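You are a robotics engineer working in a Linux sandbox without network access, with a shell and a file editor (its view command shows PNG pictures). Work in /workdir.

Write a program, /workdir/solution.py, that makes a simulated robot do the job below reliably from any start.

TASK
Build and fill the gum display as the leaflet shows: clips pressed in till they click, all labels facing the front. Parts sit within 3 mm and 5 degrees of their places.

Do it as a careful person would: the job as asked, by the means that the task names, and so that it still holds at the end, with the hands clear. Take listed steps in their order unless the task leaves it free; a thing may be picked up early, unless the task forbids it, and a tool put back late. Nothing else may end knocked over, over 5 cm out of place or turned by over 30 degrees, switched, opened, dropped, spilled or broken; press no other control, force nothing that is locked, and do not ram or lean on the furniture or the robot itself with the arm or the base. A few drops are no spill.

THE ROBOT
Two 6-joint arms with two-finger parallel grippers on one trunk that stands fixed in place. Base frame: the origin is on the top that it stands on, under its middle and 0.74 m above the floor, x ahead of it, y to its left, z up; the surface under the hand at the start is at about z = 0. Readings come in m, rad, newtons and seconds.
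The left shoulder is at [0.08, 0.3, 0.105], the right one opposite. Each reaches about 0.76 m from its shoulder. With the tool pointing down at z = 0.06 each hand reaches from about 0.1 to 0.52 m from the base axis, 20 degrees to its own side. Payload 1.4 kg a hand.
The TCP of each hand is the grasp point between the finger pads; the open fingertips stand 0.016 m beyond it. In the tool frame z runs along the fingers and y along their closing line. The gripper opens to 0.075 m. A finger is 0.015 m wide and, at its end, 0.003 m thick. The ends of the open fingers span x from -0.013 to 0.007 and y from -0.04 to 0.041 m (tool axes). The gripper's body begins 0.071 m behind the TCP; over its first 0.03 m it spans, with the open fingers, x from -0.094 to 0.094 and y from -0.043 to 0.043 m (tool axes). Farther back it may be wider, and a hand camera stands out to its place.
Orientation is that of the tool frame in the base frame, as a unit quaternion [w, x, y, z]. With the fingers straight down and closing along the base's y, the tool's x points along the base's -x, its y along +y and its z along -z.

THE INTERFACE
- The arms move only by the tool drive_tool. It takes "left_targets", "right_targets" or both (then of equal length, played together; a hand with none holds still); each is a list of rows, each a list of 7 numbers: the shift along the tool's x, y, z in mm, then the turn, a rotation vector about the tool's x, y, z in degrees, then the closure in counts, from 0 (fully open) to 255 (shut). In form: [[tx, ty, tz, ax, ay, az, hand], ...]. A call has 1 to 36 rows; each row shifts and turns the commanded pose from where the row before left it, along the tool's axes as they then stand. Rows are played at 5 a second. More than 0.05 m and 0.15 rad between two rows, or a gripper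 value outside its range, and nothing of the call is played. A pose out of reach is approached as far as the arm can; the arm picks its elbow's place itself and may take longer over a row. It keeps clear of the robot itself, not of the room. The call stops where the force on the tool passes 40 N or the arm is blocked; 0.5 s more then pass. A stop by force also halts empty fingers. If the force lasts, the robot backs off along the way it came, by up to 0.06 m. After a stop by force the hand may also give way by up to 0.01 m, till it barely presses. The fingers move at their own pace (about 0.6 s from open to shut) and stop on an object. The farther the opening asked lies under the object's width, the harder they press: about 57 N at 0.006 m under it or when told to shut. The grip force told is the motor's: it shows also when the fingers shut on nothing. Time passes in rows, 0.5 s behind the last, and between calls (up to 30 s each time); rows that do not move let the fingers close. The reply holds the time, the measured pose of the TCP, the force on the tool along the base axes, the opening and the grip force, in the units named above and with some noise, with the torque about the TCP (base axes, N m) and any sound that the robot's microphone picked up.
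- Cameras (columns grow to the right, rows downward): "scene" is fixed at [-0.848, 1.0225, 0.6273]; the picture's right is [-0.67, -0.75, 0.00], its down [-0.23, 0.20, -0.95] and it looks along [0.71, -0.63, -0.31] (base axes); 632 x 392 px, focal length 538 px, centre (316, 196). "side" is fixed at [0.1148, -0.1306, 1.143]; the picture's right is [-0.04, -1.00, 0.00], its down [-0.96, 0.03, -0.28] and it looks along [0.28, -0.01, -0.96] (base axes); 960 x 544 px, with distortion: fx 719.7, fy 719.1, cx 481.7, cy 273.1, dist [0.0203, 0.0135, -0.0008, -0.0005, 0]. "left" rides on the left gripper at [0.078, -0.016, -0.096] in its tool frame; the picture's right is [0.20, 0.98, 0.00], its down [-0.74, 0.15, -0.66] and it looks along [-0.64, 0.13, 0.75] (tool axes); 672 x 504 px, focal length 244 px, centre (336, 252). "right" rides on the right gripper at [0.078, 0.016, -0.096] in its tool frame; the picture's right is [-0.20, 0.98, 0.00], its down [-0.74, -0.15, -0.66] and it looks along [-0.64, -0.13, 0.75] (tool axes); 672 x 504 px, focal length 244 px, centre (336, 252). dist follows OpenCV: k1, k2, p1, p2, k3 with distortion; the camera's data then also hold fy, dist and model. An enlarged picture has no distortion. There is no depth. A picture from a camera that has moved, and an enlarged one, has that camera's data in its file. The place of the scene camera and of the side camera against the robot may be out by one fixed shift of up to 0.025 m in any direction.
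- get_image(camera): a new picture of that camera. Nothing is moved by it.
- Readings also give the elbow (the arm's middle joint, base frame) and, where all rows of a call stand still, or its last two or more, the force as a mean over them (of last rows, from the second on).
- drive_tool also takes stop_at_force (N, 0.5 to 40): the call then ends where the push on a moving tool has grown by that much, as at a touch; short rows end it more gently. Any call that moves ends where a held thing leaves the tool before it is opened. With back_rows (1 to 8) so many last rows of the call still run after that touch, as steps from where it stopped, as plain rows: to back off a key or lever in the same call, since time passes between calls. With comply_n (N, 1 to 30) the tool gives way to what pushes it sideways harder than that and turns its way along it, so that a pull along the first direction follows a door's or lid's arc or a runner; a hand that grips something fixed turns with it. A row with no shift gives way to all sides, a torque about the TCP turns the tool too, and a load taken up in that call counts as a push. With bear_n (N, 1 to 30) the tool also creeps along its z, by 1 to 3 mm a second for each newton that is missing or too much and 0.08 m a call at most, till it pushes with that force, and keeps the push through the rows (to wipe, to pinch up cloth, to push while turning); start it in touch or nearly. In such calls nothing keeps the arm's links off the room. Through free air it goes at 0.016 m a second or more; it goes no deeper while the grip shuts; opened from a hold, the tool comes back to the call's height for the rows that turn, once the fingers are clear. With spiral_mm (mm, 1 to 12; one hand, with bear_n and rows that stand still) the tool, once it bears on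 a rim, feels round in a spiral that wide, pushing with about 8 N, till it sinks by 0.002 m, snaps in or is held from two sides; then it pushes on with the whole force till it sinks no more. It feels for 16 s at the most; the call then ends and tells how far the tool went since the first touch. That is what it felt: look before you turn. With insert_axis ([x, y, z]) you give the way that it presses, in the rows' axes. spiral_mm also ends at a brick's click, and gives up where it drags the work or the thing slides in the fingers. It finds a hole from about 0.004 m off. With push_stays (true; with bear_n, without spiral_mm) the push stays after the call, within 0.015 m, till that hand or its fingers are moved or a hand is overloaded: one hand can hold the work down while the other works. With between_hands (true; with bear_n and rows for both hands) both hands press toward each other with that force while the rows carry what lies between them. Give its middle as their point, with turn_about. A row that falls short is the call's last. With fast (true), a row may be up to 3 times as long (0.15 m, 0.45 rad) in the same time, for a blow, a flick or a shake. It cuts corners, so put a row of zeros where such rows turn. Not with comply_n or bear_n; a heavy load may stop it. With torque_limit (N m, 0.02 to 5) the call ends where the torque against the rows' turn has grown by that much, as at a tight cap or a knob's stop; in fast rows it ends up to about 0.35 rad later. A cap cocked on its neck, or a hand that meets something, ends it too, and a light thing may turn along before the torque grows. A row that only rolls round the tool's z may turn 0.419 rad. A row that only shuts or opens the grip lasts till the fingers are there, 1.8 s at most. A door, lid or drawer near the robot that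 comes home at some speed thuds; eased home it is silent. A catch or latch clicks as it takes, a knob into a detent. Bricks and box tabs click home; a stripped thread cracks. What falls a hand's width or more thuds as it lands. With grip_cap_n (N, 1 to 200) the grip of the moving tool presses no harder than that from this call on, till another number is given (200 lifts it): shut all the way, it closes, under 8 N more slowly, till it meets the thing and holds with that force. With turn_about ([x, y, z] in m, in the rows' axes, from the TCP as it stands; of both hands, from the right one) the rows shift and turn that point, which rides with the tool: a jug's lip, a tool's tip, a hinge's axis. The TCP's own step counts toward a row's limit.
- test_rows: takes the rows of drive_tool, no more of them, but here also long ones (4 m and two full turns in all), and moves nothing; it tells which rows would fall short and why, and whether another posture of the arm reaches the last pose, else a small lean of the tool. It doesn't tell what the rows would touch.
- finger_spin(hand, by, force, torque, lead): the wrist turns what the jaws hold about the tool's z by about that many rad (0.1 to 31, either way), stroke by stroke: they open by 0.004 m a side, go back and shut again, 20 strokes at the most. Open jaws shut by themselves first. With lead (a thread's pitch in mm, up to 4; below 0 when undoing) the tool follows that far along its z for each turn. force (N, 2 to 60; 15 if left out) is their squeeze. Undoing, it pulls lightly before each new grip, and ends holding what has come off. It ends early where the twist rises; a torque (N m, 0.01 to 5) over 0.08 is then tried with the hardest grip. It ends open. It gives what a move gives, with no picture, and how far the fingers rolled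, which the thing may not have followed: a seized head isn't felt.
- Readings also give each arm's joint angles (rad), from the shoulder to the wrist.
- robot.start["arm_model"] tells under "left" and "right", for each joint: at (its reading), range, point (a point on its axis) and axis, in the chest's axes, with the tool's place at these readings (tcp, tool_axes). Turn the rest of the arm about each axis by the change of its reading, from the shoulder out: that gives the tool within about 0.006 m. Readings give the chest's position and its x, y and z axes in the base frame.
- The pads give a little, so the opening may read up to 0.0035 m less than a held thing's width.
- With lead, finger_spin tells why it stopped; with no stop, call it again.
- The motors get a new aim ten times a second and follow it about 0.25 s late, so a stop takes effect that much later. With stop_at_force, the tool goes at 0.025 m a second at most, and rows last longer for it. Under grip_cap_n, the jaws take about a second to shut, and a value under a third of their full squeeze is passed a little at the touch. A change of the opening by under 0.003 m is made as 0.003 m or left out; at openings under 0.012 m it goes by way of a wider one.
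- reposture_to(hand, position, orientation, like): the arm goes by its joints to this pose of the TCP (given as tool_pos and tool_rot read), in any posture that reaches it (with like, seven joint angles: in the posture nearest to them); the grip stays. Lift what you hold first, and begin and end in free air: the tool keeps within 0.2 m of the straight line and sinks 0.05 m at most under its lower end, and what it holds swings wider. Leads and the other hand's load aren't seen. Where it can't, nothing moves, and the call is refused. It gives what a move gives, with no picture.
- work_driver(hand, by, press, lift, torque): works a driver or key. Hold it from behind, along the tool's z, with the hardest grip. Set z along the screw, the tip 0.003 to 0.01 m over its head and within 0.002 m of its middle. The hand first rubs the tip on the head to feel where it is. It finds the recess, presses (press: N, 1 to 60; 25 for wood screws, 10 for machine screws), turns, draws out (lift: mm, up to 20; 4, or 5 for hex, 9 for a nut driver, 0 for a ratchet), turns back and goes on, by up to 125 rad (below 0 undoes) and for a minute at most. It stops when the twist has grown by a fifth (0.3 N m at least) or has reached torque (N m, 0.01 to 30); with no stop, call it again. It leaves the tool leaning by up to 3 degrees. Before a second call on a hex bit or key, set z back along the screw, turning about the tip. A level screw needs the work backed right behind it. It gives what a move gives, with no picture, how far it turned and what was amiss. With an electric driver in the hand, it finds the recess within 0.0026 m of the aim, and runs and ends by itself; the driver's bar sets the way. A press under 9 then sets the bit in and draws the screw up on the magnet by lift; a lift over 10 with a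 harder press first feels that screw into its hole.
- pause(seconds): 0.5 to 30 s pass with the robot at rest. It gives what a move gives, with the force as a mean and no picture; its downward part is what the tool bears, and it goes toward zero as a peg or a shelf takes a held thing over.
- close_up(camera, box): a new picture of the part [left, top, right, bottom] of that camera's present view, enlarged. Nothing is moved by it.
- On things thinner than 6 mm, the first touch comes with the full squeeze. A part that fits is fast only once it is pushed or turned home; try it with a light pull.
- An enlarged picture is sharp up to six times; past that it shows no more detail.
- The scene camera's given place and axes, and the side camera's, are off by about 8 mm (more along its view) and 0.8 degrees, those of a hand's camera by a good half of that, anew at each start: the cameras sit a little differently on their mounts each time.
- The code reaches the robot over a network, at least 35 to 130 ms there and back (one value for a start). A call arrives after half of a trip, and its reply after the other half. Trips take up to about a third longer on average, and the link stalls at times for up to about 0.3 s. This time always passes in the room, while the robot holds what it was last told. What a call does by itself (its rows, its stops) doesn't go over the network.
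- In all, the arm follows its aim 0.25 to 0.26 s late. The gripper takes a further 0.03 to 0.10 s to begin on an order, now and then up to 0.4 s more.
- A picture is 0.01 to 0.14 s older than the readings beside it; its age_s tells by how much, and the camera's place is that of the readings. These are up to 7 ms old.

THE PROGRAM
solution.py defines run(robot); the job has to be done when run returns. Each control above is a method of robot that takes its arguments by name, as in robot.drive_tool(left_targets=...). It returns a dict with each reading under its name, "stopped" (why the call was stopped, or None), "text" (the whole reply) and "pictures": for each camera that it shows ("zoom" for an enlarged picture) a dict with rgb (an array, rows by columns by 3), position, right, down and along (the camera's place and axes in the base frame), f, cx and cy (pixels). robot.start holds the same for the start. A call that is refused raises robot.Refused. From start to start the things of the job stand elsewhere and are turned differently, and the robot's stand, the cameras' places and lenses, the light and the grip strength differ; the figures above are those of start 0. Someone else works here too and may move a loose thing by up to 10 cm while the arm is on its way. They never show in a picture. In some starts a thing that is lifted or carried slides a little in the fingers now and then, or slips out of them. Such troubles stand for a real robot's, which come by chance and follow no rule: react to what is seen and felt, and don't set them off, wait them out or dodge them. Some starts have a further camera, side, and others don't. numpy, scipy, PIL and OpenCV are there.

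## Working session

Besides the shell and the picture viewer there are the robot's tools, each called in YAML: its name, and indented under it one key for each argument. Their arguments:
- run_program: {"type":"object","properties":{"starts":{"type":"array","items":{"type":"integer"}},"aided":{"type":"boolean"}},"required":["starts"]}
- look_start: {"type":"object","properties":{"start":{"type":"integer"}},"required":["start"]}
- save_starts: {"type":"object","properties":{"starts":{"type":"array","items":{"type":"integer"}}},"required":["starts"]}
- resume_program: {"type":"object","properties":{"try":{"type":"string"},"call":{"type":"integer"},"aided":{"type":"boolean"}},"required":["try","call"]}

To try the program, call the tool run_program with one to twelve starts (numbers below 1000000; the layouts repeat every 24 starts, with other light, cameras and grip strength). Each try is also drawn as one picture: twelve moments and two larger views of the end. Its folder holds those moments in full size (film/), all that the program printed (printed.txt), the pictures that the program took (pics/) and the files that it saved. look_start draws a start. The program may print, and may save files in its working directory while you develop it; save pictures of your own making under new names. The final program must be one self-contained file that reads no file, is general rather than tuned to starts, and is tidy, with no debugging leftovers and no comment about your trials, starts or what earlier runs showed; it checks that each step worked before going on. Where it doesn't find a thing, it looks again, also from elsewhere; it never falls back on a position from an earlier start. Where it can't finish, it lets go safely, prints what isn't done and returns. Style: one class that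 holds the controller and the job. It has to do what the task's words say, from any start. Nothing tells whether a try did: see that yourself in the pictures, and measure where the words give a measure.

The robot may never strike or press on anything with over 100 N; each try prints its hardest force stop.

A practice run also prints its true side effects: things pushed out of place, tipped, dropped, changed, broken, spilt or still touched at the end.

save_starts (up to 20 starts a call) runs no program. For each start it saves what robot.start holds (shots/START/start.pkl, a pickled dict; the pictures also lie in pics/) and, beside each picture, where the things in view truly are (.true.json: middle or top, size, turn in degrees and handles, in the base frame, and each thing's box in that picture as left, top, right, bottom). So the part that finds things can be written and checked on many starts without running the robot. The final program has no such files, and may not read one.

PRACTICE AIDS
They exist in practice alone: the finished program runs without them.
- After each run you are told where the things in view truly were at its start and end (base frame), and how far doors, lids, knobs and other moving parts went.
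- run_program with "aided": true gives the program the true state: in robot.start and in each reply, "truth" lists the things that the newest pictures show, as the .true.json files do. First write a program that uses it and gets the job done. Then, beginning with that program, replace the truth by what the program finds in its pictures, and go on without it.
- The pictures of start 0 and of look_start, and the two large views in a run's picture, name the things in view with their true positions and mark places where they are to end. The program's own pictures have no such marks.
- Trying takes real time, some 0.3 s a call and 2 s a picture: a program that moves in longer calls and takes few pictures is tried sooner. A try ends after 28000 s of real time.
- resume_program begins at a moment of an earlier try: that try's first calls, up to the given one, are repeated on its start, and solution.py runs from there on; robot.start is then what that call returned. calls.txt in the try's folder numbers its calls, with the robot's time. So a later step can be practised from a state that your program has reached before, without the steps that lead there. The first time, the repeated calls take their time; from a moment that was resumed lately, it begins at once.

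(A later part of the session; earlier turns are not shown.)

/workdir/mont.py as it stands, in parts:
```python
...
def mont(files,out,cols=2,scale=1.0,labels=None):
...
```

View /workdir/v/a.png

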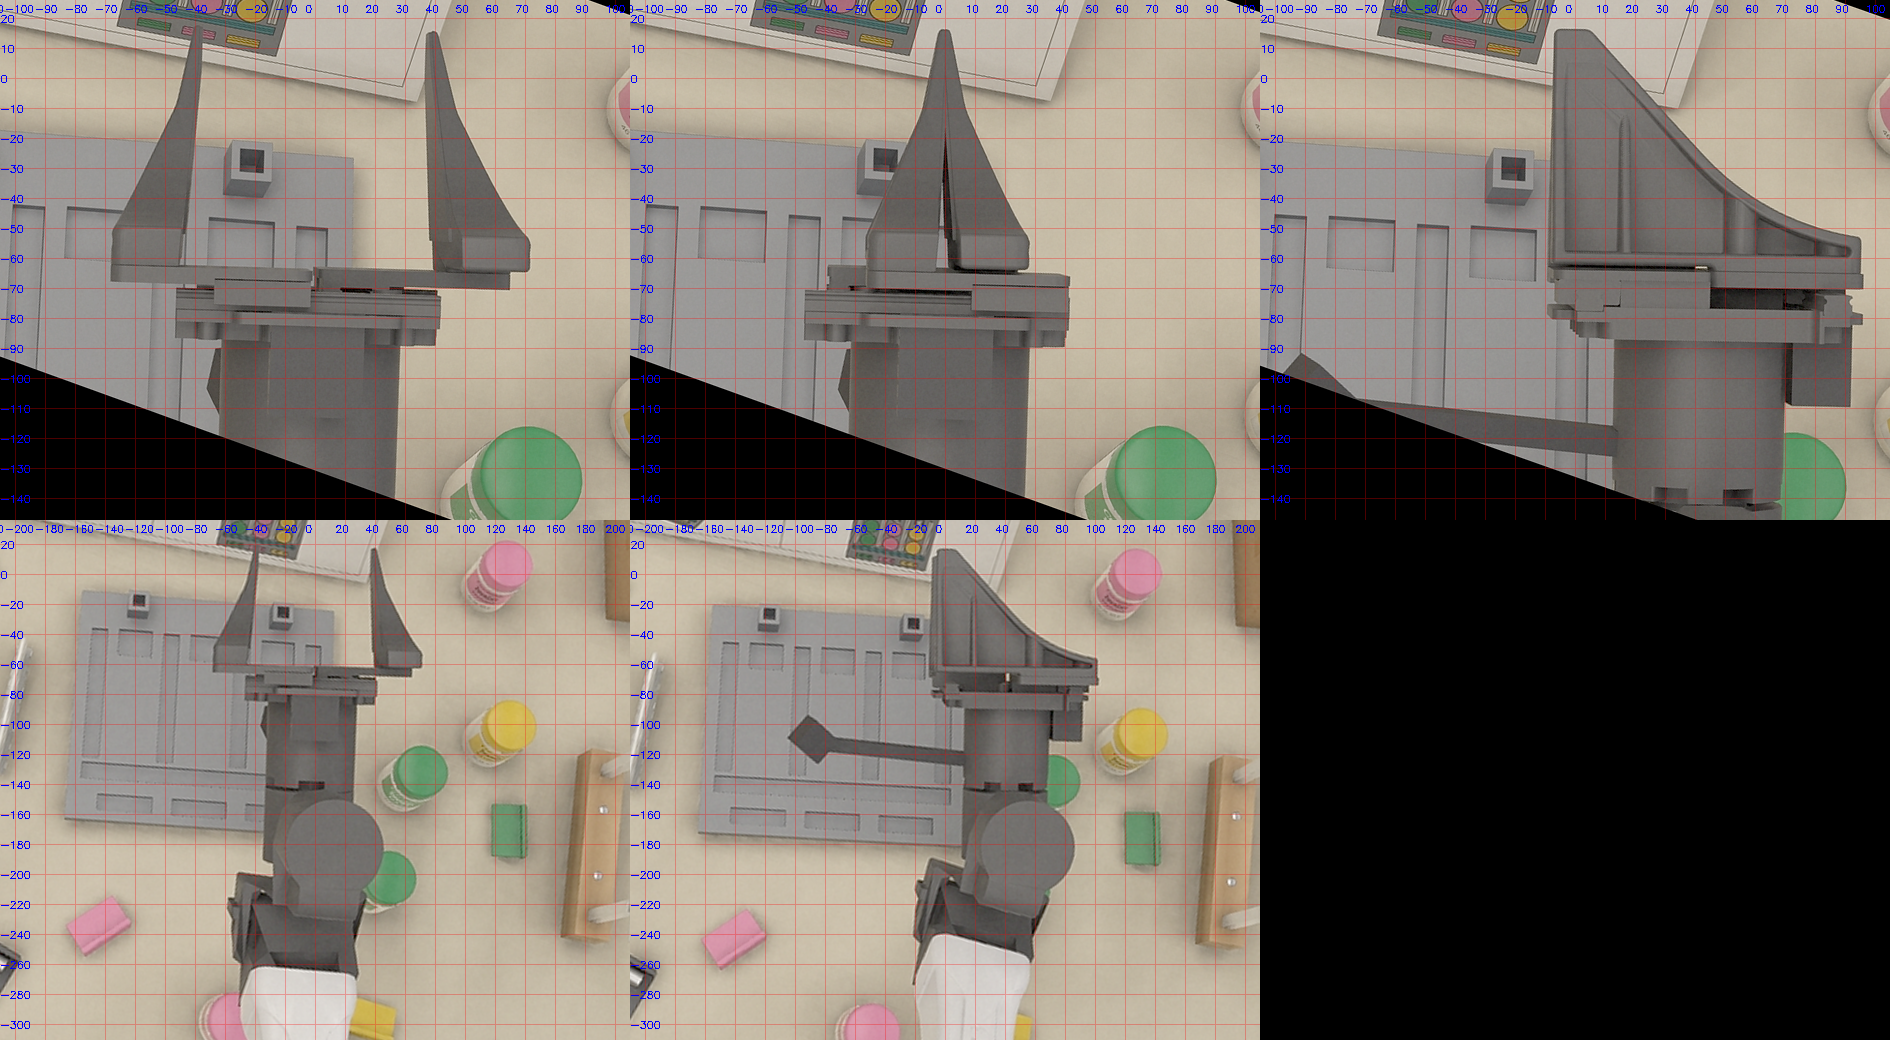

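run_program:
  starts: [0,1,2,3,4,5,6,7,8,9,10,11]
  aided: true

```text
start 0: the program ran to its end; ended at 50 s after 49 calls; force stops 0; side effects: none; picture: runs/007_start0/film.png
truly, at the start (base frame, m): display base middle [0.434, -0.169, 0.019], turned -76.0 degrees; mint gum pot middle [0.428, -0.362, 0.038], turned -100.0 degrees; mint gum pot middle [0.33, -0.359, 0.038], turned 28.0 degrees; strawberry gum pot middle [0.18, -0.268, 0.038], turned -176.0 degrees; strawberry gum pot middle [0.64, -0.39, 0.038], turned 76.0 degrees; lemon gum pot middle [0.516, -0.637, 0.038], turned -28.0 degrees; lemon gum pot middle [0.493, -0.428, 0.038], turned -91.0 degrees; header sign middle [0.428, -0.541, 0.089], turned -173.0 degrees; lane divider middle [0.381, -0.003, 0.02], turned -83.0 degrees; lane divider middle [0.293, 0.087, 0.02], turned -83.0 degrees; lane divider middle [0.254, 0.359, 0.005], turned 113.0 degrees; lane divider middle [0.471, 0.106, 0.005], turned -139.0 degrees; front rail middle [0.409, 0.254, 0.013], turned 18.0 degrees; pusher middle [0.153, -0.065, 0.012], turned -103.0 degrees; mint price ticket middle [0.419, -0.467, 0.004], turned -167.0 degrees; pusher middle [0.232, 0.023, 0.012], turned 86.0 degrees
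truly, at the end (base frame, m): display base middle [0.434, -0.169, 0.019], turned -76.0 degrees; mint gum pot middle [0.428, -0.362, 0.038], turned -100.0 degrees; mint gum pot middle [0.33, -0.359, 0.038], turned 28.0 degrees; strawberry gum pot middle [0.18, -0.268, 0.038], turned -176.0 degrees; strawberry gum pot middle [0.64, -0.39, 0.038], turned 76.0 degrees; lemon gum pot middle [0.516, -0.637, 0.038], turned -28.0 degrees; lemon gum pot middle [0.493, -0.428, 0.038], turned -91.0 degrees; header sign middle [0.428, -0.541, 0.089], turned -173.0 degrees; lane divider middle [0.381, -0.003, 0.02], turned -83.0 degrees; lane divider middle [0.293, 0.087, 0.02], turned -83.0 degrees; lane divider middle [0.254, 0.359, 0.005], turned 113.0 degrees; lane divider middle [0.471, 0.106, 0.005], turned -139.0 degrees; front rail middle [0.409, 0.254, 0.013], turned 18.0 degrees; pusher middle [0.153, -0.065, 0.012], turned -103.0 degrees; mint price ticket middle [0.419, -0.467, 0.004], turned -167.0 degrees; pusher middle [0.232, 0.023, 0.012], turned 86.0 degrees
no ik

start 1: the program ran to its end; ended at 50 s after 48 calls; force stops 0; side effects: none; picture: runs/007_start1/film.png
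truly, at the start (base frame, m): display base middle [0.353, -0.088, 0.019], turned -73.0 degrees; mint gum pot middle [0.478, -0.622, 0.038], turned 120.0 degrees; mint gum pot middle [0.188, -0.253, 0.038], turned -163.0 degrees; strawberry gum pot middle [0.129, -0.398, 0.038], turned -147.0 degrees; strawberry gum pot middle [0.415, -0.316, 0.038], turned 36.0 degrees; lemon gum pot middle [0.331, -0.331, 0.038], turned 177.0 degrees; lemon gum pot middle [0.301, -0.582, 0.038], turned -146.0 degrees; header sign middle [0.443, -0.518, 0.089], turned -166.0 degrees; lane divider middle [0.156, -0.172, 0.005], turned 122.0 degrees; lane divider middle [0.253, 0.096, 0.005], turned 105.0 degrees; lane divider middle [0.119, -0.016, 0.005], turned -151.0 degrees; lane divider middle [0.342, 0.382, 0.005], turned 164.0 degrees; front rail middle [0.232, 0.214, 0.005], turned -143.0 degrees; pusher middle [0.448, 0.286, 0.012], turned 95.0 degrees; mint price ticket middle [0.208, -0.347, 0.004], turned -116.0 degrees; pusher middle [0.446, 0.113, 0.012], turned -162.0 degrees
truly, at the end (base frame, m): display base middle [0.353, -0.088, 0.019], turned -73.0 degrees; mint gum pot middle [0.478, -0.622, 0.038], turned 120.0 degrees; mint gum pot middle [0.188, -0.253, 0.038], turned -163.0 degrees; strawberry gum pot middle [0.129, -0.398, 0.038], turned -147.0 degrees; strawberry gum pot middle [0.415, -0.316, 0.038], turned 36.0 degrees; lemon gum pot middle [0.331, -0.331, 0.038], turned 177.0 degrees; lemon gum pot middle [0.301, -0.582, 0.038], turned -146.0 degrees; header sign middle [0.443, -0.518, 0.089], turned -166.0 degrees; lane divider middle [0.156, -0.172, 0.005], turned 122.0 degrees; lane divider middle [0.253, 0.096, 0.005], turned 105.0 degrees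; lane divider middle [0.119, -0.016, 0.005], turned -151.0 degrees; lane divider middle [0.342, 0.382, 0.005], turned 164.0 degrees; front rail middle [0.232, 0.214, 0.005], turned -143.0 degrees; pusher middle [0.448, 0.286, 0.012], turned 95.0 degrees; mint price ticket middle [0.208, -0.347, 0.004], turned -116.0 degrees; pusher middle [0.446, 0.113, 0.012], turned -162.0 degrees
no ik
no ik

start 2: the program ran to its end; ended at 49 s after 46 calls; force stops 0; side effects: none; picture: runs/007_start2/film.png
truly, at the start (base frame, m): display base middle [0.415, 0.197, 0.019], turned 2.0 degrees; mint gum pot middle [0.401, -0.014, 0.038], turned -54.0 degrees; mint gum pot middle [0.163, 0.283, 0.038], turned 153.0 degrees; strawberry gum pot middle [0.207, 0.062, 0.038], turned 5.0 degrees; strawberry gum pot middle [0.277, -0.027, 0.038], turned -127.0 degrees; lemon gum pot middle [0.484, -0.019, 0.038], turned -96.0 degrees; lemon gum pot middle [0.269, -0.278, 0.038], turned -33.0 degrees; header sign middle [0.296, -0.181, 0.089], turned 165.0 degrees; lane divider middle [0.465, 0.397, 0.005], turned -133.0 degrees; lane divider middle [0.33, 0.464, 0.005], turned 55.0 degrees; lane divider middle [0.694, 0.428, 0.005], turned -25.0 degrees; lane divider middle [0.314, 0.582, 0.005], turned -109.0 degrees; front rail middle [0.455, 0.702, 0.005], turned -82.0 degrees; pusher middle [0.638, 0.62, 0.012], turned -26.0 degrees; mint price ticket middle [0.136, 0.003, 0.004], turned -80.0 degrees; pusher middle [0.455, 0.557, 0.012], turned 80.0 degrees
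truly, at the end (base frame, m): display base middle [0.415, 0.197, 0.019], turned 2.0 degrees; mint gum pot middle [0.401, -0.014, 0.038], turned -54.0 degrees; mint gum pot middle [0.163, 0.283, 0.038], turned 153.0 degrees; strawberry gum pot middle [0.207, 0.062, 0.038], turned 5.0 degrees; strawberry gum pot middle [0.277, -0.027, 0.038], turned -127.0 degrees; lemon gum pot middle [0.484, -0.019, 0.038], turned -96.0 degrees; lemon gum pot middle [0.269, -0.278, 0.038], turned -33.0 degrees; header sign middle [0.296, -0.181, 0.089], turned 165.0 degrees; lane divider middle [0.465, 0.397, 0.005], turned -133.0 degrees; lane divider middle [0.33, 0.464, 0.005], turned 55.0 degrees; lane divider middle [0.694, 0.428, 0.005], turned -25.0 degrees; lane divider middle [0.314, 0.582, 0.005], turned -109.0 degrees; front rail middle [0.455, 0.702, 0.005], turned -82.0 degrees; pusher middle [0.638, 0.62, 0.012], turned -26.0 degrees; mint price ticket middle [0.136, 0.003, 0.004], turned -80.0 degrees; pusher middle [0.455, 0.557, 0.012], turned 80.0 degrees
no ik

start 3: the program ran to its end; ended at 51 s after 49 calls; force stops 0; side effects: none; picture: runs/007_start3/film.png
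truly, at the start (base frame, m): display base middle [0.41, -0.138, 0.019], turned -100.0 degrees; mint gum pot middle [0.404, -0.408, 0.038], turned 83.0 degrees; mint gum pot middle [0.312, -0.443, 0.038], turned -135.0 degrees; strawberry gum pot middle [0.14, -0.416, 0.038], turned -144.0 degrees; strawberry gum pot middle [0.495, -0.454, 0.038], turned 49.0 degrees; lemon gum pot middle [0.154, -0.6, 0.038], turned -68.0 degrees; lemon gum pot middle [0.037, -0.487, 0.038], turned 0.0 degrees; header sign middle [0.285, -0.539, 0.089], turned 172.0 degrees; lane divider middle [0.163, -0.074, 0.005], turned 108.0 degrees; lane divider middle [0.36, 0.38, 0.005], turned -79.0 degrees; lane divider middle [0.288, 0.305, 0.005], turned -97.0 degrees; lane divider middle [0.275, 0.195, 0.005], turned -176.0 degrees; front rail middle [0.44, 0.2, 0.005], turned 83.0 degrees; pusher middle [0.431, 0.039, 0.012], turned 123.0 degrees; mint price ticket middle [0.392, -0.629, 0.004], turned 36.0 degrees; pusher middle [0.25, 0.046, 0.012], turned -39.0 degrees
truly, at the end (base frame, m): display base middle [0.41, -0.138, 0.019], turned -100.0 degrees; mint gum pot middle [0.404, -0.408, 0.038], turned 83.0 degrees; mint gum pot middle [0.312, -0.443, 0.038], turned -135.0 degrees; strawberry gum pot middle [0.14, -0.416, 0.038], turned -144.0 degrees; strawberry gum pot middle [0.495, -0.454, 0.038], turned 49.0 degrees; lemon gum pot middle [0.154, -0.6, 0.038], turned -68.0 degrees; lemon gum pot middle [0.037, -0.487, 0.038], turned 0.0 degrees; header sign middle [0.285, -0.539, 0.089], turned 172.0 degrees; lane divider middle [0.163, -0.074, 0.005], turned 108.0 degrees; lane divider middle [0.36, 0.38, 0.005], turned -79.0 degrees; lane divider middle [0.288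, 0.305, 0.005], turned -97.0 degrees; lane divider middle [0.275, 0.195, 0.005], turned -176.0 degrees; front rail middle [0.44, 0.2, 0.005], turned 83.0 degrees; pusher middle [0.431, 0.039, 0.012], turned 123.0 degrees; mint price ticket middle [0.392, -0.629, 0.004], turned 36.0 degrees; pusher middle [0.25, 0.046, 0.012], turned -39.0 degrees
no ik
no ik

start 4: the program ran to its end; ended at 50 s after 47 calls; force stops 0; side effects: none; picture: runs/007_start4/film.png
truly, at the start (base frame, m): display base middle [0.303, 0.258, 0.019], turned -6.0 degrees; mint gum pot middle [0.299, 0.07, 0.038], turned -122.0 degrees; mint gum pot middle [0.286, -0.28, 0.038], turned -122.0 degrees; strawberry gum pot middle [0.388, 0.022, 0.038], turned -12.0 degrees; strawberry gum pot middle [0.5, 0.123, 0.038], turned -86.0 degrees; lemon gum pot middle [0.447, -0.057, 0.038], turned 155.0 degrees; lemon gum pot middle [0.529, -0.122, 0.038], turned 52.0 degrees; header sign middle [0.328, -0.2, 0.089], turned 173.0 degrees; lane divider middle [0.516, 0.304, 0.005], turned -153.0 degrees; lane divider middle [0.356, 0.456, 0.005], turned -36.0 degrees; lane divider middle [0.221, 0.464, 0.005], turned 143.0 degrees; lane divider middle [0.342, 0.565, 0.005], turned -89.0 degrees; front rail middle [0.502, 0.696, 0.005], turned -2.0 degrees; pusher middle [0.615, 0.423, 0.012], turned 102.0 degrees; mint price ticket middle [0.132, -0.16, 0.004], turned -94.0 degrees; pusher middle [0.477, 0.522, 0.012], turned 124.0 degrees
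truly, at the end (base frame, m): display base middle [0.303, 0.258, 0.019], turned -6.0 degrees; mint gum pot middle [0.299, 0.07, 0.038], turned -122.0 degrees; mint gum pot middle [0.286, -0.28, 0.038], turned -122.0 degrees; strawberry gum pot middle [0.388, 0.022, 0.038], turned -12.0 degrees; strawberry gum pot middle [0.5, 0.123, 0.038], turned -86.0 degrees; lemon gum pot middle [0.447, -0.057, 0.038], turned 155.0 degrees; lemon gum pot middle [0.529, -0.122, 0.038], turned 52.0 degrees; header sign middle [0.328, -0.2, 0.089], turned 173.0 degrees; lane divider middle [0.516, 0.304, 0.005], turned -153.0 degrees; lane divider middle [0.356, 0.456, 0.005], turned -36.0 degrees; lane divider middle [0.221, 0.464, 0.005], turned 143.0 degrees; lane divider middle [0.342, 0.565, 0.005], turned -89.0 degrees; front rail middle [0.502, 0.696, 0.005], turned -2.0 degrees; pusher middle [0.615, 0.423, 0.012], turned 102.0 degrees; mint price ticket middle [0.132, -0.16, 0.004], turned -94.0 degrees; pusher middle [0.477, 0.522, 0.012], turned 124.0 degrees
no ik

start 5: the program ran to its end; ended at 50 s after 49 calls; force stops 0; side effects: none; picture: runs/007_start5/film.png
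truly, at the start (base frame, m): display base middle [0.364, -0.213, 0.019], turned 2.0 degrees; mint gum pot middle [0.325, -0.485, 0.038], turned 125.0 degrees; mint gum pot middle [0.198, -0.288, 0.038], turned 167.0 degrees; strawberry gum pot middle [0.278, -0.398, 0.038], turned -164.0 degrees; strawberry gum pot middle [0.206, -0.678, 0.038], turned -51.0 degrees; lemon gum pot middle [0.169, -0.49, 0.038], turned -167.0 degrees; lemon gum pot middle [0.48, -0.376, 0.038], turned -90.0 degrees; header sign middle [0.357, -0.633, 0.089], turned -179.0 degrees; lane divider middle [0.449, 0.303, 0.005], turned -90.0 degrees; lane divider middle [0.159, -0.193, 0.005], turned -50.0 degrees; lane divider middle [0.486, 0.13, 0.005], turned 3.0 degrees; lane divider middle [0.232, -0.016, 0.005], turned -6.0 degrees; front rail middle [0.273, 0.188, 0.013], turned -1.0 degrees; pusher middle [0.135, -0.092, 0.012], turned -13.0 degrees; mint price ticket middle [0.201, -0.417, 0.004], turned -78.0 degrees; pusher middle [0.414, -0.029, 0.012], turned -98.0 degrees
truly, at the end (base frame, m): display base middle [0.364, -0.213, 0.019], turned 2.0 degrees; mint gum pot middle [0.325, -0.485, 0.038], turned 125.0 degrees; mint gum pot middle [0.198, -0.288, 0.038], turned 167.0 degrees; strawberry gum pot middle [0.278, -0.398, 0.038], turned -164.0 degrees; strawberry gum pot middle [0.206, -0.678, 0.038], turned -51.0 degrees; lemon gum pot middle [0.169, -0.49, 0.038], turned -167.0 degrees; lemon gum pot middle [0.48, -0.376, 0.038], turned -90.0 degrees; header sign middle [0.357, -0.633, 0.089], turned -179.0 degrees; lane divider middle [0.449, 0.303, 0.005], turned -90.0 degrees; lane divider middle [0.159, -0.193, 0.005], turned -50.0 degrees; lane divider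 middle [0.486, 0.13, 0.005], turned 3.0 degrees; lane divider middle [0.232, -0.016, 0.005], turned -6.0 degrees; front rail middle [0.273, 0.188, 0.013], turned -1.0 degrees; pusher middle [0.135, -0.092, 0.012], turned -13.0 degrees; mint price ticket middle [0.201, -0.417, 0.004], turned -78.0 degrees; pusher middle [0.414, -0.029, 0.012], turned -98.0 degrees
no ik

start 6: the program ran to its end; ended at 49 s after 48 calls; force stops 0; side effects: none; picture: runs/007_start6/film.png
truly, at the start (base frame, m): display base middle [0.408, -0.232, 0.019], turned -87.0 degrees; mint gum pot middle [0.293, -0.602, 0.038], turned 76.0 degrees; mint gum pot middle [0.324, -0.45, 0.038], turned 35.0 degrees; strawberry gum pot middle [0.324, -0.744, 0.038], turned 4.0 degrees; strawberry gum pot middle [0.196, -0.547, 0.038], turned 128.0 degrees; lemon gum pot middle [0.442, -0.451, 0.038], turned -89.0 degrees; lemon gum pot middle [0.537, -0.714, 0.038], turned 90.0 degrees; header sign middle [0.39, -0.667, 0.089], turned -174.0 degrees; lane divider middle [0.222, -0.327, 0.005], turned 128.0 degrees; lane divider middle [0.382, 0.203, 0.005], turned 96.0 degrees; lane divider middle [0.221, -0.195, 0.005], turned -155.0 degrees; lane divider middle [0.366, 0.019, 0.005], turned -84.0 degrees; front rail middle [0.11, 0.029, 0.005], turned -66.0 degrees; pusher middle [0.502, 0.063, 0.012], turned 173.0 degrees; mint price ticket middle [0.233, -0.434, 0.004], turned 101.0 degrees; pusher middle [0.379, -0.037, 0.012], turned 108.0 degrees
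truly, at the end (base frame, m): display base middle [0.408, -0.232, 0.019], turned -87.0 degrees; mint gum pot middle [0.293, -0.602, 0.038], turned 76.0 degrees; mint gum pot middle [0.324, -0.45, 0.038], turned 35.0 degrees; strawberry gum pot middle [0.324, -0.744, 0.038], turned 4.0 degrees; strawberry gum pot middle [0.196, -0.547, 0.038], turned 128.0 degrees; lemon gum pot middle [0.442, -0.451, 0.038], turned -89.0 degrees; lemon gum pot middle [0.537, -0.714, 0.038], turned 90.0 degrees; header sign middle [0.39, -0.667, 0.089], turned -174.0 degrees; lane divider middle [0.222, -0.327, 0.005], turned 128.0 degrees; lane divider middle [0.382, 0.203, 0.005], turned 96.0 degrees; lane divider middle [0.221, -0.195, 0.005], turned -155.0 degrees; lane divider middle [0.366, 0.019, 0.005], turned -84.0 degrees; front rail middle [0.11, 0.029, 0.005], turned -66.0 degrees; pusher middle [0.502, 0.063, 0.012], turned 173.0 degrees; mint price ticket middle [0.233, -0.434, 0.004], turned 101.0 degrees; pusher middle [0.379, -0.037, 0.012], turned 108.0 degrees
no ik

start 7: the program ran to its end; ended at 52 s after 47 calls; force stops 0; side effects: none; picture: runs/007_start7/film.png
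truly, at the start (base frame, m): display base middle [0.402, -0.284, 0.019], turned -88.0 degrees; mint gum pot middle [0.27, -0.609, 0.038], turned -130.0 degrees; mint gum pot middle [0.302, -0.48, 0.038], turned 106.0 degrees; strawberry gum pot middle [0.463, -0.741, 0.038], turned 4.0 degrees; strawberry gum pot middle [0.438, -0.509, 0.038], turned -173.0 degrees; lemon gum pot middle [0.239, -0.407, 0.038], turned 114.0 degrees; lemon gum pot middle [0.098, -0.551, 0.038], turned -97.0 degrees; header sign middle [0.394, -0.659, 0.089], turned -177.0 degrees; lane divider middle [0.326, -0.046, 0.005], turned -18.0 degrees; lane divider middle [0.117, -0.029, 0.005], turned -147.0 degrees; lane divider middle [0.147, -0.258, 0.005], turned -169.0 degrees; lane divider middle [0.384, 0.071, 0.005], turned -92.0 degrees; front rail middle [0.422, 0.171, 0.005], turned -4.0 degrees; pusher middle [0.481, -0.04, 0.012], turned -71.0 degrees; mint price ticket middle [0.369, -0.556, 0.004], turned -106.0 degrees; pusher middle [0.127, 0.079, 0.012], turned 73.0 degrees
truly, at the end (base frame, m): display base middle [0.402, -0.284, 0.019], turned -88.0 degrees; mint gum pot middle [0.27, -0.609, 0.038], turned -130.0 degrees; mint gum pot middle [0.302, -0.48, 0.038], turned 106.0 degrees; strawberry gum pot middle [0.463, -0.741, 0.038], turned 4.0 degrees; strawberry gum pot middle [0.438, -0.509, 0.038], turned -173.0 degrees; lemon gum pot middle [0.239, -0.407, 0.038], turned 114.0 degrees; lemon gum pot middle [0.098, -0.551, 0.038], turned -97.0 degrees; header sign middle [0.394, -0.659, 0.089], turned -177.0 degrees; lane divider middle [0.326, -0.046, 0.005], turned -18.0 degrees; lane divider middle [0.117, -0.029, 0.005], turned -147.0 degrees; lane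 divider middle [0.147, -0.258, 0.005], turned -169.0 degrees; lane divider middle [0.384, 0.071, 0.005], turned -92.0 degrees; front rail middle [0.422, 0.171, 0.005], turned -4.0 degrees; pusher middle [0.481, -0.04, 0.012], turned -71.0 degrees; mint price ticket middle [0.369, -0.556, 0.004], turned -106.0 degrees; pusher middle [0.127, 0.079, 0.012], turned 73.0 degrees
no ik

start 8: the program ran to its end; ended at 51 s after 47 calls; force stops 0; side effects: none; picture: runs/007_start8/film.png
truly, at the start (base frame, m): display base middle [0.439, -0.235, 0.019], turned -76.0 degrees; mint gum pot middle [0.597, -0.404, 0.038], turned 146.0 degrees; mint gum pot middle [0.18, -0.329, 0.038], turned 44.0 degrees; strawberry gum pot middle [0.275, -0.306, 0.038], turned 125.0 degrees; strawberry gum pot middle [0.382, -0.426, 0.038], turned 114.0 degrees; lemon gum pot middle [0.478, -0.517, 0.038], turned 157.0 degrees; lemon gum pot middle [0.401, -0.532, 0.038], turned -49.0 degrees; header sign middle [0.48, -0.609, 0.089], turned -167.0 degrees; lane divider middle [0.321, 0.303, 0.005], turned 34.0 degrees; lane divider middle [0.164, -0.085, 0.005], turned -154.0 degrees; lane divider middle [0.355, 0.061, 0.005], turned 148.0 degrees; lane divider middle [0.154, -0.221, 0.005], turned 35.0 degrees; front rail middle [0.316, 0.165, 0.005], turned 11.0 degrees; pusher middle [0.414, -0.066, 0.012], turned -9.0 degrees; mint price ticket middle [0.404, -0.732, 0.004], turned 78.0 degrees; pusher middle [0.249, 0.034, 0.012], turned 137.0 degrees
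truly, at the end (base frame, m): display base middle [0.439, -0.235, 0.019], turned -76.0 degrees; mint gum pot middle [0.597, -0.404, 0.038], turned 146.0 degrees; mint gum pot middle [0.18, -0.329, 0.038], turned 44.0 degrees; strawberry gum pot middle [0.275, -0.306, 0.038], turned 125.0 degrees; strawberry gum pot middle [0.382, -0.426, 0.038], turned 114.0 degrees; lemon gum pot middle [0.478, -0.517, 0.038], turned 157.0 degrees; lemon gum pot middle [0.401, -0.532, 0.038], turned -49.0 degrees; header sign middle [0.48, -0.609, 0.089], turned -167.0 degrees; lane divider middle [0.321, 0.303, 0.005], turned 34.0 degrees; lane divider middle [0.164, -0.085, 0.005], turned -154.0 degrees; lane divider middle [0.355, 0.061, 0.005], turned 148.0 degrees; lane divider middle [0.154, -0.221, 0.005], turned 35.0 degrees; front rail middle [0.316, 0.165, 0.005], turned 11.0 degrees; pusher middle [0.414, -0.066, 0.012], turned -9.0 degrees; mint price ticket middle [0.404, -0.732, 0.004], turned 78.0 degrees; pusher middle [0.249, 0.034, 0.012], turned 137.0 degrees
no ik

start 9: the program ran to its end; ended at 48 s after 47 calls; force stops 0; side effects: none; picture: runs/007_start9/film.png
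truly, at the start (base frame, m): display base middle [0.271, -0.227, 0.019], turned -9.0 degrees; mint gum pot middle [0.217, -0.714, 0.038], turned -25.0 degrees; mint gum pot middle [0.134, -0.404, 0.038], turned -118.0 degrees; strawberry gum pot middle [0.26, -0.417, 0.038], turned -2.0 degrees; strawberry gum pot middle [0.362, -0.448, 0.038], turned 99.0 degrees; lemon gum pot middle [0.321, -0.725, 0.038], turned 163.0 degrees; lemon gum pot middle [0.04, -0.511, 0.038], turned 63.0 degrees; header sign middle [0.293, -0.627, 0.089], turned 178.0 degrees; lane divider middle [0.449, -0.209, 0.005], turned 176.0 degrees; lane divider middle [0.384, -0.001, 0.005], turned -113.0 degrees; lane divider middle [0.185, 0.04, 0.005], turned 65.0 degrees; lane divider middle [0.39, 0.301, 0.005], turned 119.0 degrees; front rail middle [0.275, 0.153, 0.005], turned 171.0 degrees; pusher middle [0.076, -0.137, 0.012], turned 20.0 degrees; mint price ticket middle [0.443, -0.363, 0.004], turned 54.0 degrees; pusher middle [0.454, -0.084, 0.012], turned -69.0 degrees
truly, at the end (base frame, m): display base middle [0.271, -0.227, 0.019], turned -9.0 degrees; mint gum pot middle [0.217, -0.714, 0.038], turned -25.0 degrees; mint gum pot middle [0.134, -0.404, 0.038], turned -118.0 degrees; strawberry gum pot middle [0.26, -0.417, 0.038], turned -2.0 degrees; strawberry gum pot middle [0.362, -0.448, 0.038], turned 99.0 degrees; lemon gum pot middle [0.321, -0.725, 0.038], turned 163.0 degrees; lemon gum pot middle [0.04, -0.511, 0.038], turned 63.0 degrees; header sign middle [0.293, -0.627, 0.089], turned 178.0 degrees; lane divider middle [0.449, -0.209, 0.005], turned 176.0 degrees; lane divider middle [0.384, -0.001, 0.005], turned -113.0 degrees; lane divider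 middle [0.185, 0.04, 0.005], turned 65.0 degrees; lane divider middle [0.39, 0.301, 0.005], turned 119.0 degrees; front rail middle [0.275, 0.153, 0.005], turned 171.0 degrees; pusher middle [0.076, -0.137, 0.012], turned 20.0 degrees; mint price ticket middle [0.443, -0.363, 0.004], turned 54.0 degrees; pusher middle [0.454, -0.084, 0.012], turned -69.0 degrees
no ik
no ik

start 10: the program ran to its end; ended at 48 s after 49 calls; force stops 0; side effects: none; picture: runs/007_start10/film.png
truly, at the start (base frame, m): display base middle [0.328, -0.134, 0.019], turned 5.0 degrees; mint gum pot middle [0.442, -0.316, 0.038], turned 3.0 degrees; mint gum pot middle [0.354, -0.3, 0.038], turned -27.0 degrees; strawberry gum pot middle [0.156, -0.296, 0.038], turned 162.0 degrees; strawberry gum pot middle [0.52, -0.341, 0.038], turned -57.0 degrees; lemon gum pot middle [0.257, -0.488, 0.038], turned -58.0 degrees; lemon gum pot middle [0.565, -0.556, 0.038], turned 79.0 degrees; header sign middle [0.408, -0.55, 0.089], turned -175.0 degrees; lane divider middle [0.318, 0.046, 0.005], turned 50.0 degrees; lane divider middle [0.508, 0.222, 0.005], turned 73.0 degrees; lane divider middle [0.284, 0.171, 0.02], turned -82.0 degrees; lane divider middle [0.192, 0.065, 0.005], turned 157.0 degrees; front rail middle [0.269, 0.322, 0.005], turned 25.0 degrees; pusher middle [0.487, 0.112, 0.012], turned -152.0 degrees; mint price ticket middle [0.507, -0.42, 0.004], turned -57.0 degrees; pusher middle [0.494, -0.136, 0.012], turned -101.0 degrees
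truly, at the end (base frame, m): display base middle [0.328, -0.134, 0.019], turned 5.0 degrees; mint gum pot middle [0.442, -0.316, 0.038], turned 3.0 degrees; mint gum pot middle [0.354, -0.3, 0.038], turned -27.0 degrees; strawberry gum pot middle [0.156, -0.296, 0.038], turned 162.0 degrees; strawberry gum pot middle [0.52, -0.341, 0.038], turned -57.0 degrees; lemon gum pot middle [0.257, -0.488, 0.038], turned -58.0 degrees; lemon gum pot middle [0.565, -0.556, 0.038], turned 79.0 degrees; header sign middle [0.408, -0.55, 0.089], turned -175.0 degrees; lane divider middle [0.318, 0.046, 0.005], turned 50.0 degrees; lane divider middle [0.508, 0.222, 0.005], turned 73.0 degrees; lane divider middle [0.284, 0.171, 0.02], turned -82.0 degrees; lane divider middle [0.192, 0.065, 0.005], turned 157.0 degrees; front rail middle [0.269, 0.322, 0.005], turned 25.0 degrees; pusher middle [0.487, 0.112, 0.012], turned -152.0 degrees; mint price ticket middle [0.507, -0.42, 0.004], turned -57.0 degrees; pusher middle [0.494, -0.136, 0.012], turned -101.0 degrees
no ik

start 11: the program ran to its end; ended at 51 s after 49 calls; force stops 0; side effects: none; picture: runs/007_start11/film.png
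truly, at the start (base frame, m): display base middle [0.38, -0.093, 0.019], turned -76.0 degrees; mint gum pot middle [0.535, -0.576, 0.038], turned -39.0 degrees; mint gum pot middle [0.42, -0.288, 0.038], turned -134.0 degrees; strawberry gum pot middle [0.31, -0.423, 0.038], turned -81.0 degrees; strawberry gum pot middle [0.123, -0.206, 0.038], turned 19.0 degrees; lemon gum pot middle [0.391, -0.43, 0.038], turned -73.0 degrees; lemon gum pot middle [0.3, -0.337, 0.038], turned -44.0 degrees; header sign middle [0.452, -0.508, 0.089], turned -166.0 degrees; lane divider middle [0.12, 0.171, 0.005], turned 135.0 degrees; lane divider middle [0.421, 0.096, 0.005], turned -88.0 degrees; lane divider middle [0.185, -0.043, 0.005], turned -179.0 degrees; lane divider middle [0.332, 0.267, 0.005], turned -82.0 degrees; front rail middle [0.235, 0.365, 0.005], turned -131.0 degrees; pusher middle [0.501, 0.232, 0.012], turned 2.0 degrees; mint price ticket middle [0.53, -0.317, 0.004], turned 18.0 degrees; pusher middle [0.105, 0.053, 0.012], turned 171.0 degrees
truly, at the end (base frame, m): display base middle [0.38, -0.093, 0.019], turned -76.0 degrees; mint gum pot middle [0.535, -0.576, 0.038], turned -39.0 degrees; mint gum pot middle [0.42, -0.288, 0.038], turned -134.0 degrees; strawberry gum pot middle [0.31, -0.423, 0.038], turned -81.0 degrees; strawberry gum pot middle [0.123, -0.206, 0.038], turned 19.0 degrees; lemon gum pot middle [0.391, -0.43, 0.038], turned -73.0 degrees; lemon gum pot middle [0.3, -0.337, 0.038], turned -44.0 degrees; header sign middle [0.452, -0.508, 0.089], turned -166.0 degrees; lane divider middle [0.12, 0.171, 0.005], turned 135.0 degrees; lane divider middle [0.421, 0.096, 0.005], turned -88.0 degrees; lane divider middle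 [0.185, -0.043, 0.005], turned -179.0 degrees; lane divider middle [0.332, 0.267, 0.005], turned -82.0 degrees; front rail middle [0.235, 0.365, 0.005], turned -131.0 degrees; pusher middle [0.501, 0.232, 0.012], turned 2.0 degrees; mint price ticket middle [0.53, -0.317, 0.004], turned 18.0 degrees; pusher middle [0.105, 0.053, 0.012], turned 171.0 degrees
no ik
```

```bash
cd /workdir; ls -la --time-style=full-iso runs | cut -c35-; du -sh runs
```

```text
7-01-03 21:28:42.973763065 +0000 .
7-01-03 21:27:54.059430184 +0000 ..
7-01-03 21:14:01.761720938 +0000 004_start0
7-01-03 21:19:57.725737955 +0000 005_start0
7-01-03 21:26:47.581757549 +0000 006_start0
7-01-03 21:29:25.217765085 +0000 007_start0
7-01-03 21:29:39.901765787 +0000 007_start1
7-01-03 21:29:35.861765594 +0000 007_start10
7-01-03 21:29:10.529764383 +0000 007_start11
7-01-03 21:29:07.725764249 +0000 007_start2
7-01-03 21:29:08.485764285 +0000 007_start3
7-01-03 21:29:37.497765672 +0000 007_start4
7-01-03 21:29:25.473765097 +0000 007_start5
7-01-03 21:29:22.429764951 +0000 007_start6
7-01-03 21:29:09.469764332 +0000 007_start7
7-01-03 21:29:38.233765707 +0000 007_start8
7-01-03 21:29:21.329764899 +0000 007_start9
331M	runs
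```

```bash
cd /workdir; cat > data.py <<'E'
import pickle,glob,cv2,os
def load(run):
    L=pickle.load(open(run+'/log.pkl','rb'));F=sorted(f for f in glob.glob(run+'/pics/*.png') if not os.path.basename(f).startswith('000'))
    assert len(L)==len(F)
    for p,f in zip(L,F): p['rgb']=cv2.imread(f)[...,::-1].copy()
    return L
E
python3 -c "
from data import *;from mont import *
A=[p for s in range(12) for p in load(f'runs/007_start{s}')]
import collections;print(collections.Counter(p['name'] for p in A))
def im(p):
    i=p['rgb'][:,84:588,::-1].astype(float);return (i*190/np.median(i[...,2])).clip(0,255).astype(np.uint8)
def pick(n,k): return [im(p) for p in A if n in p['name']][:k]
mont(pick('pusher',7)+pick('ticket',5)+pick('divider',3),'v/a.png',5,.75)
mont(pick('pot',8)+pick('sign',7),'v/b.png',5,.75)
"
```

```text
Counter({'survey': 144, 'lane divider': 75, 'pusher': 36, 'mint gum pot': 25, 'front rail': 21, 'display base': 20, 'lemon gum pot': 20, 'strawberry gum pot': 20, 'header sign': 16, 'mint price ticket': 9})
```

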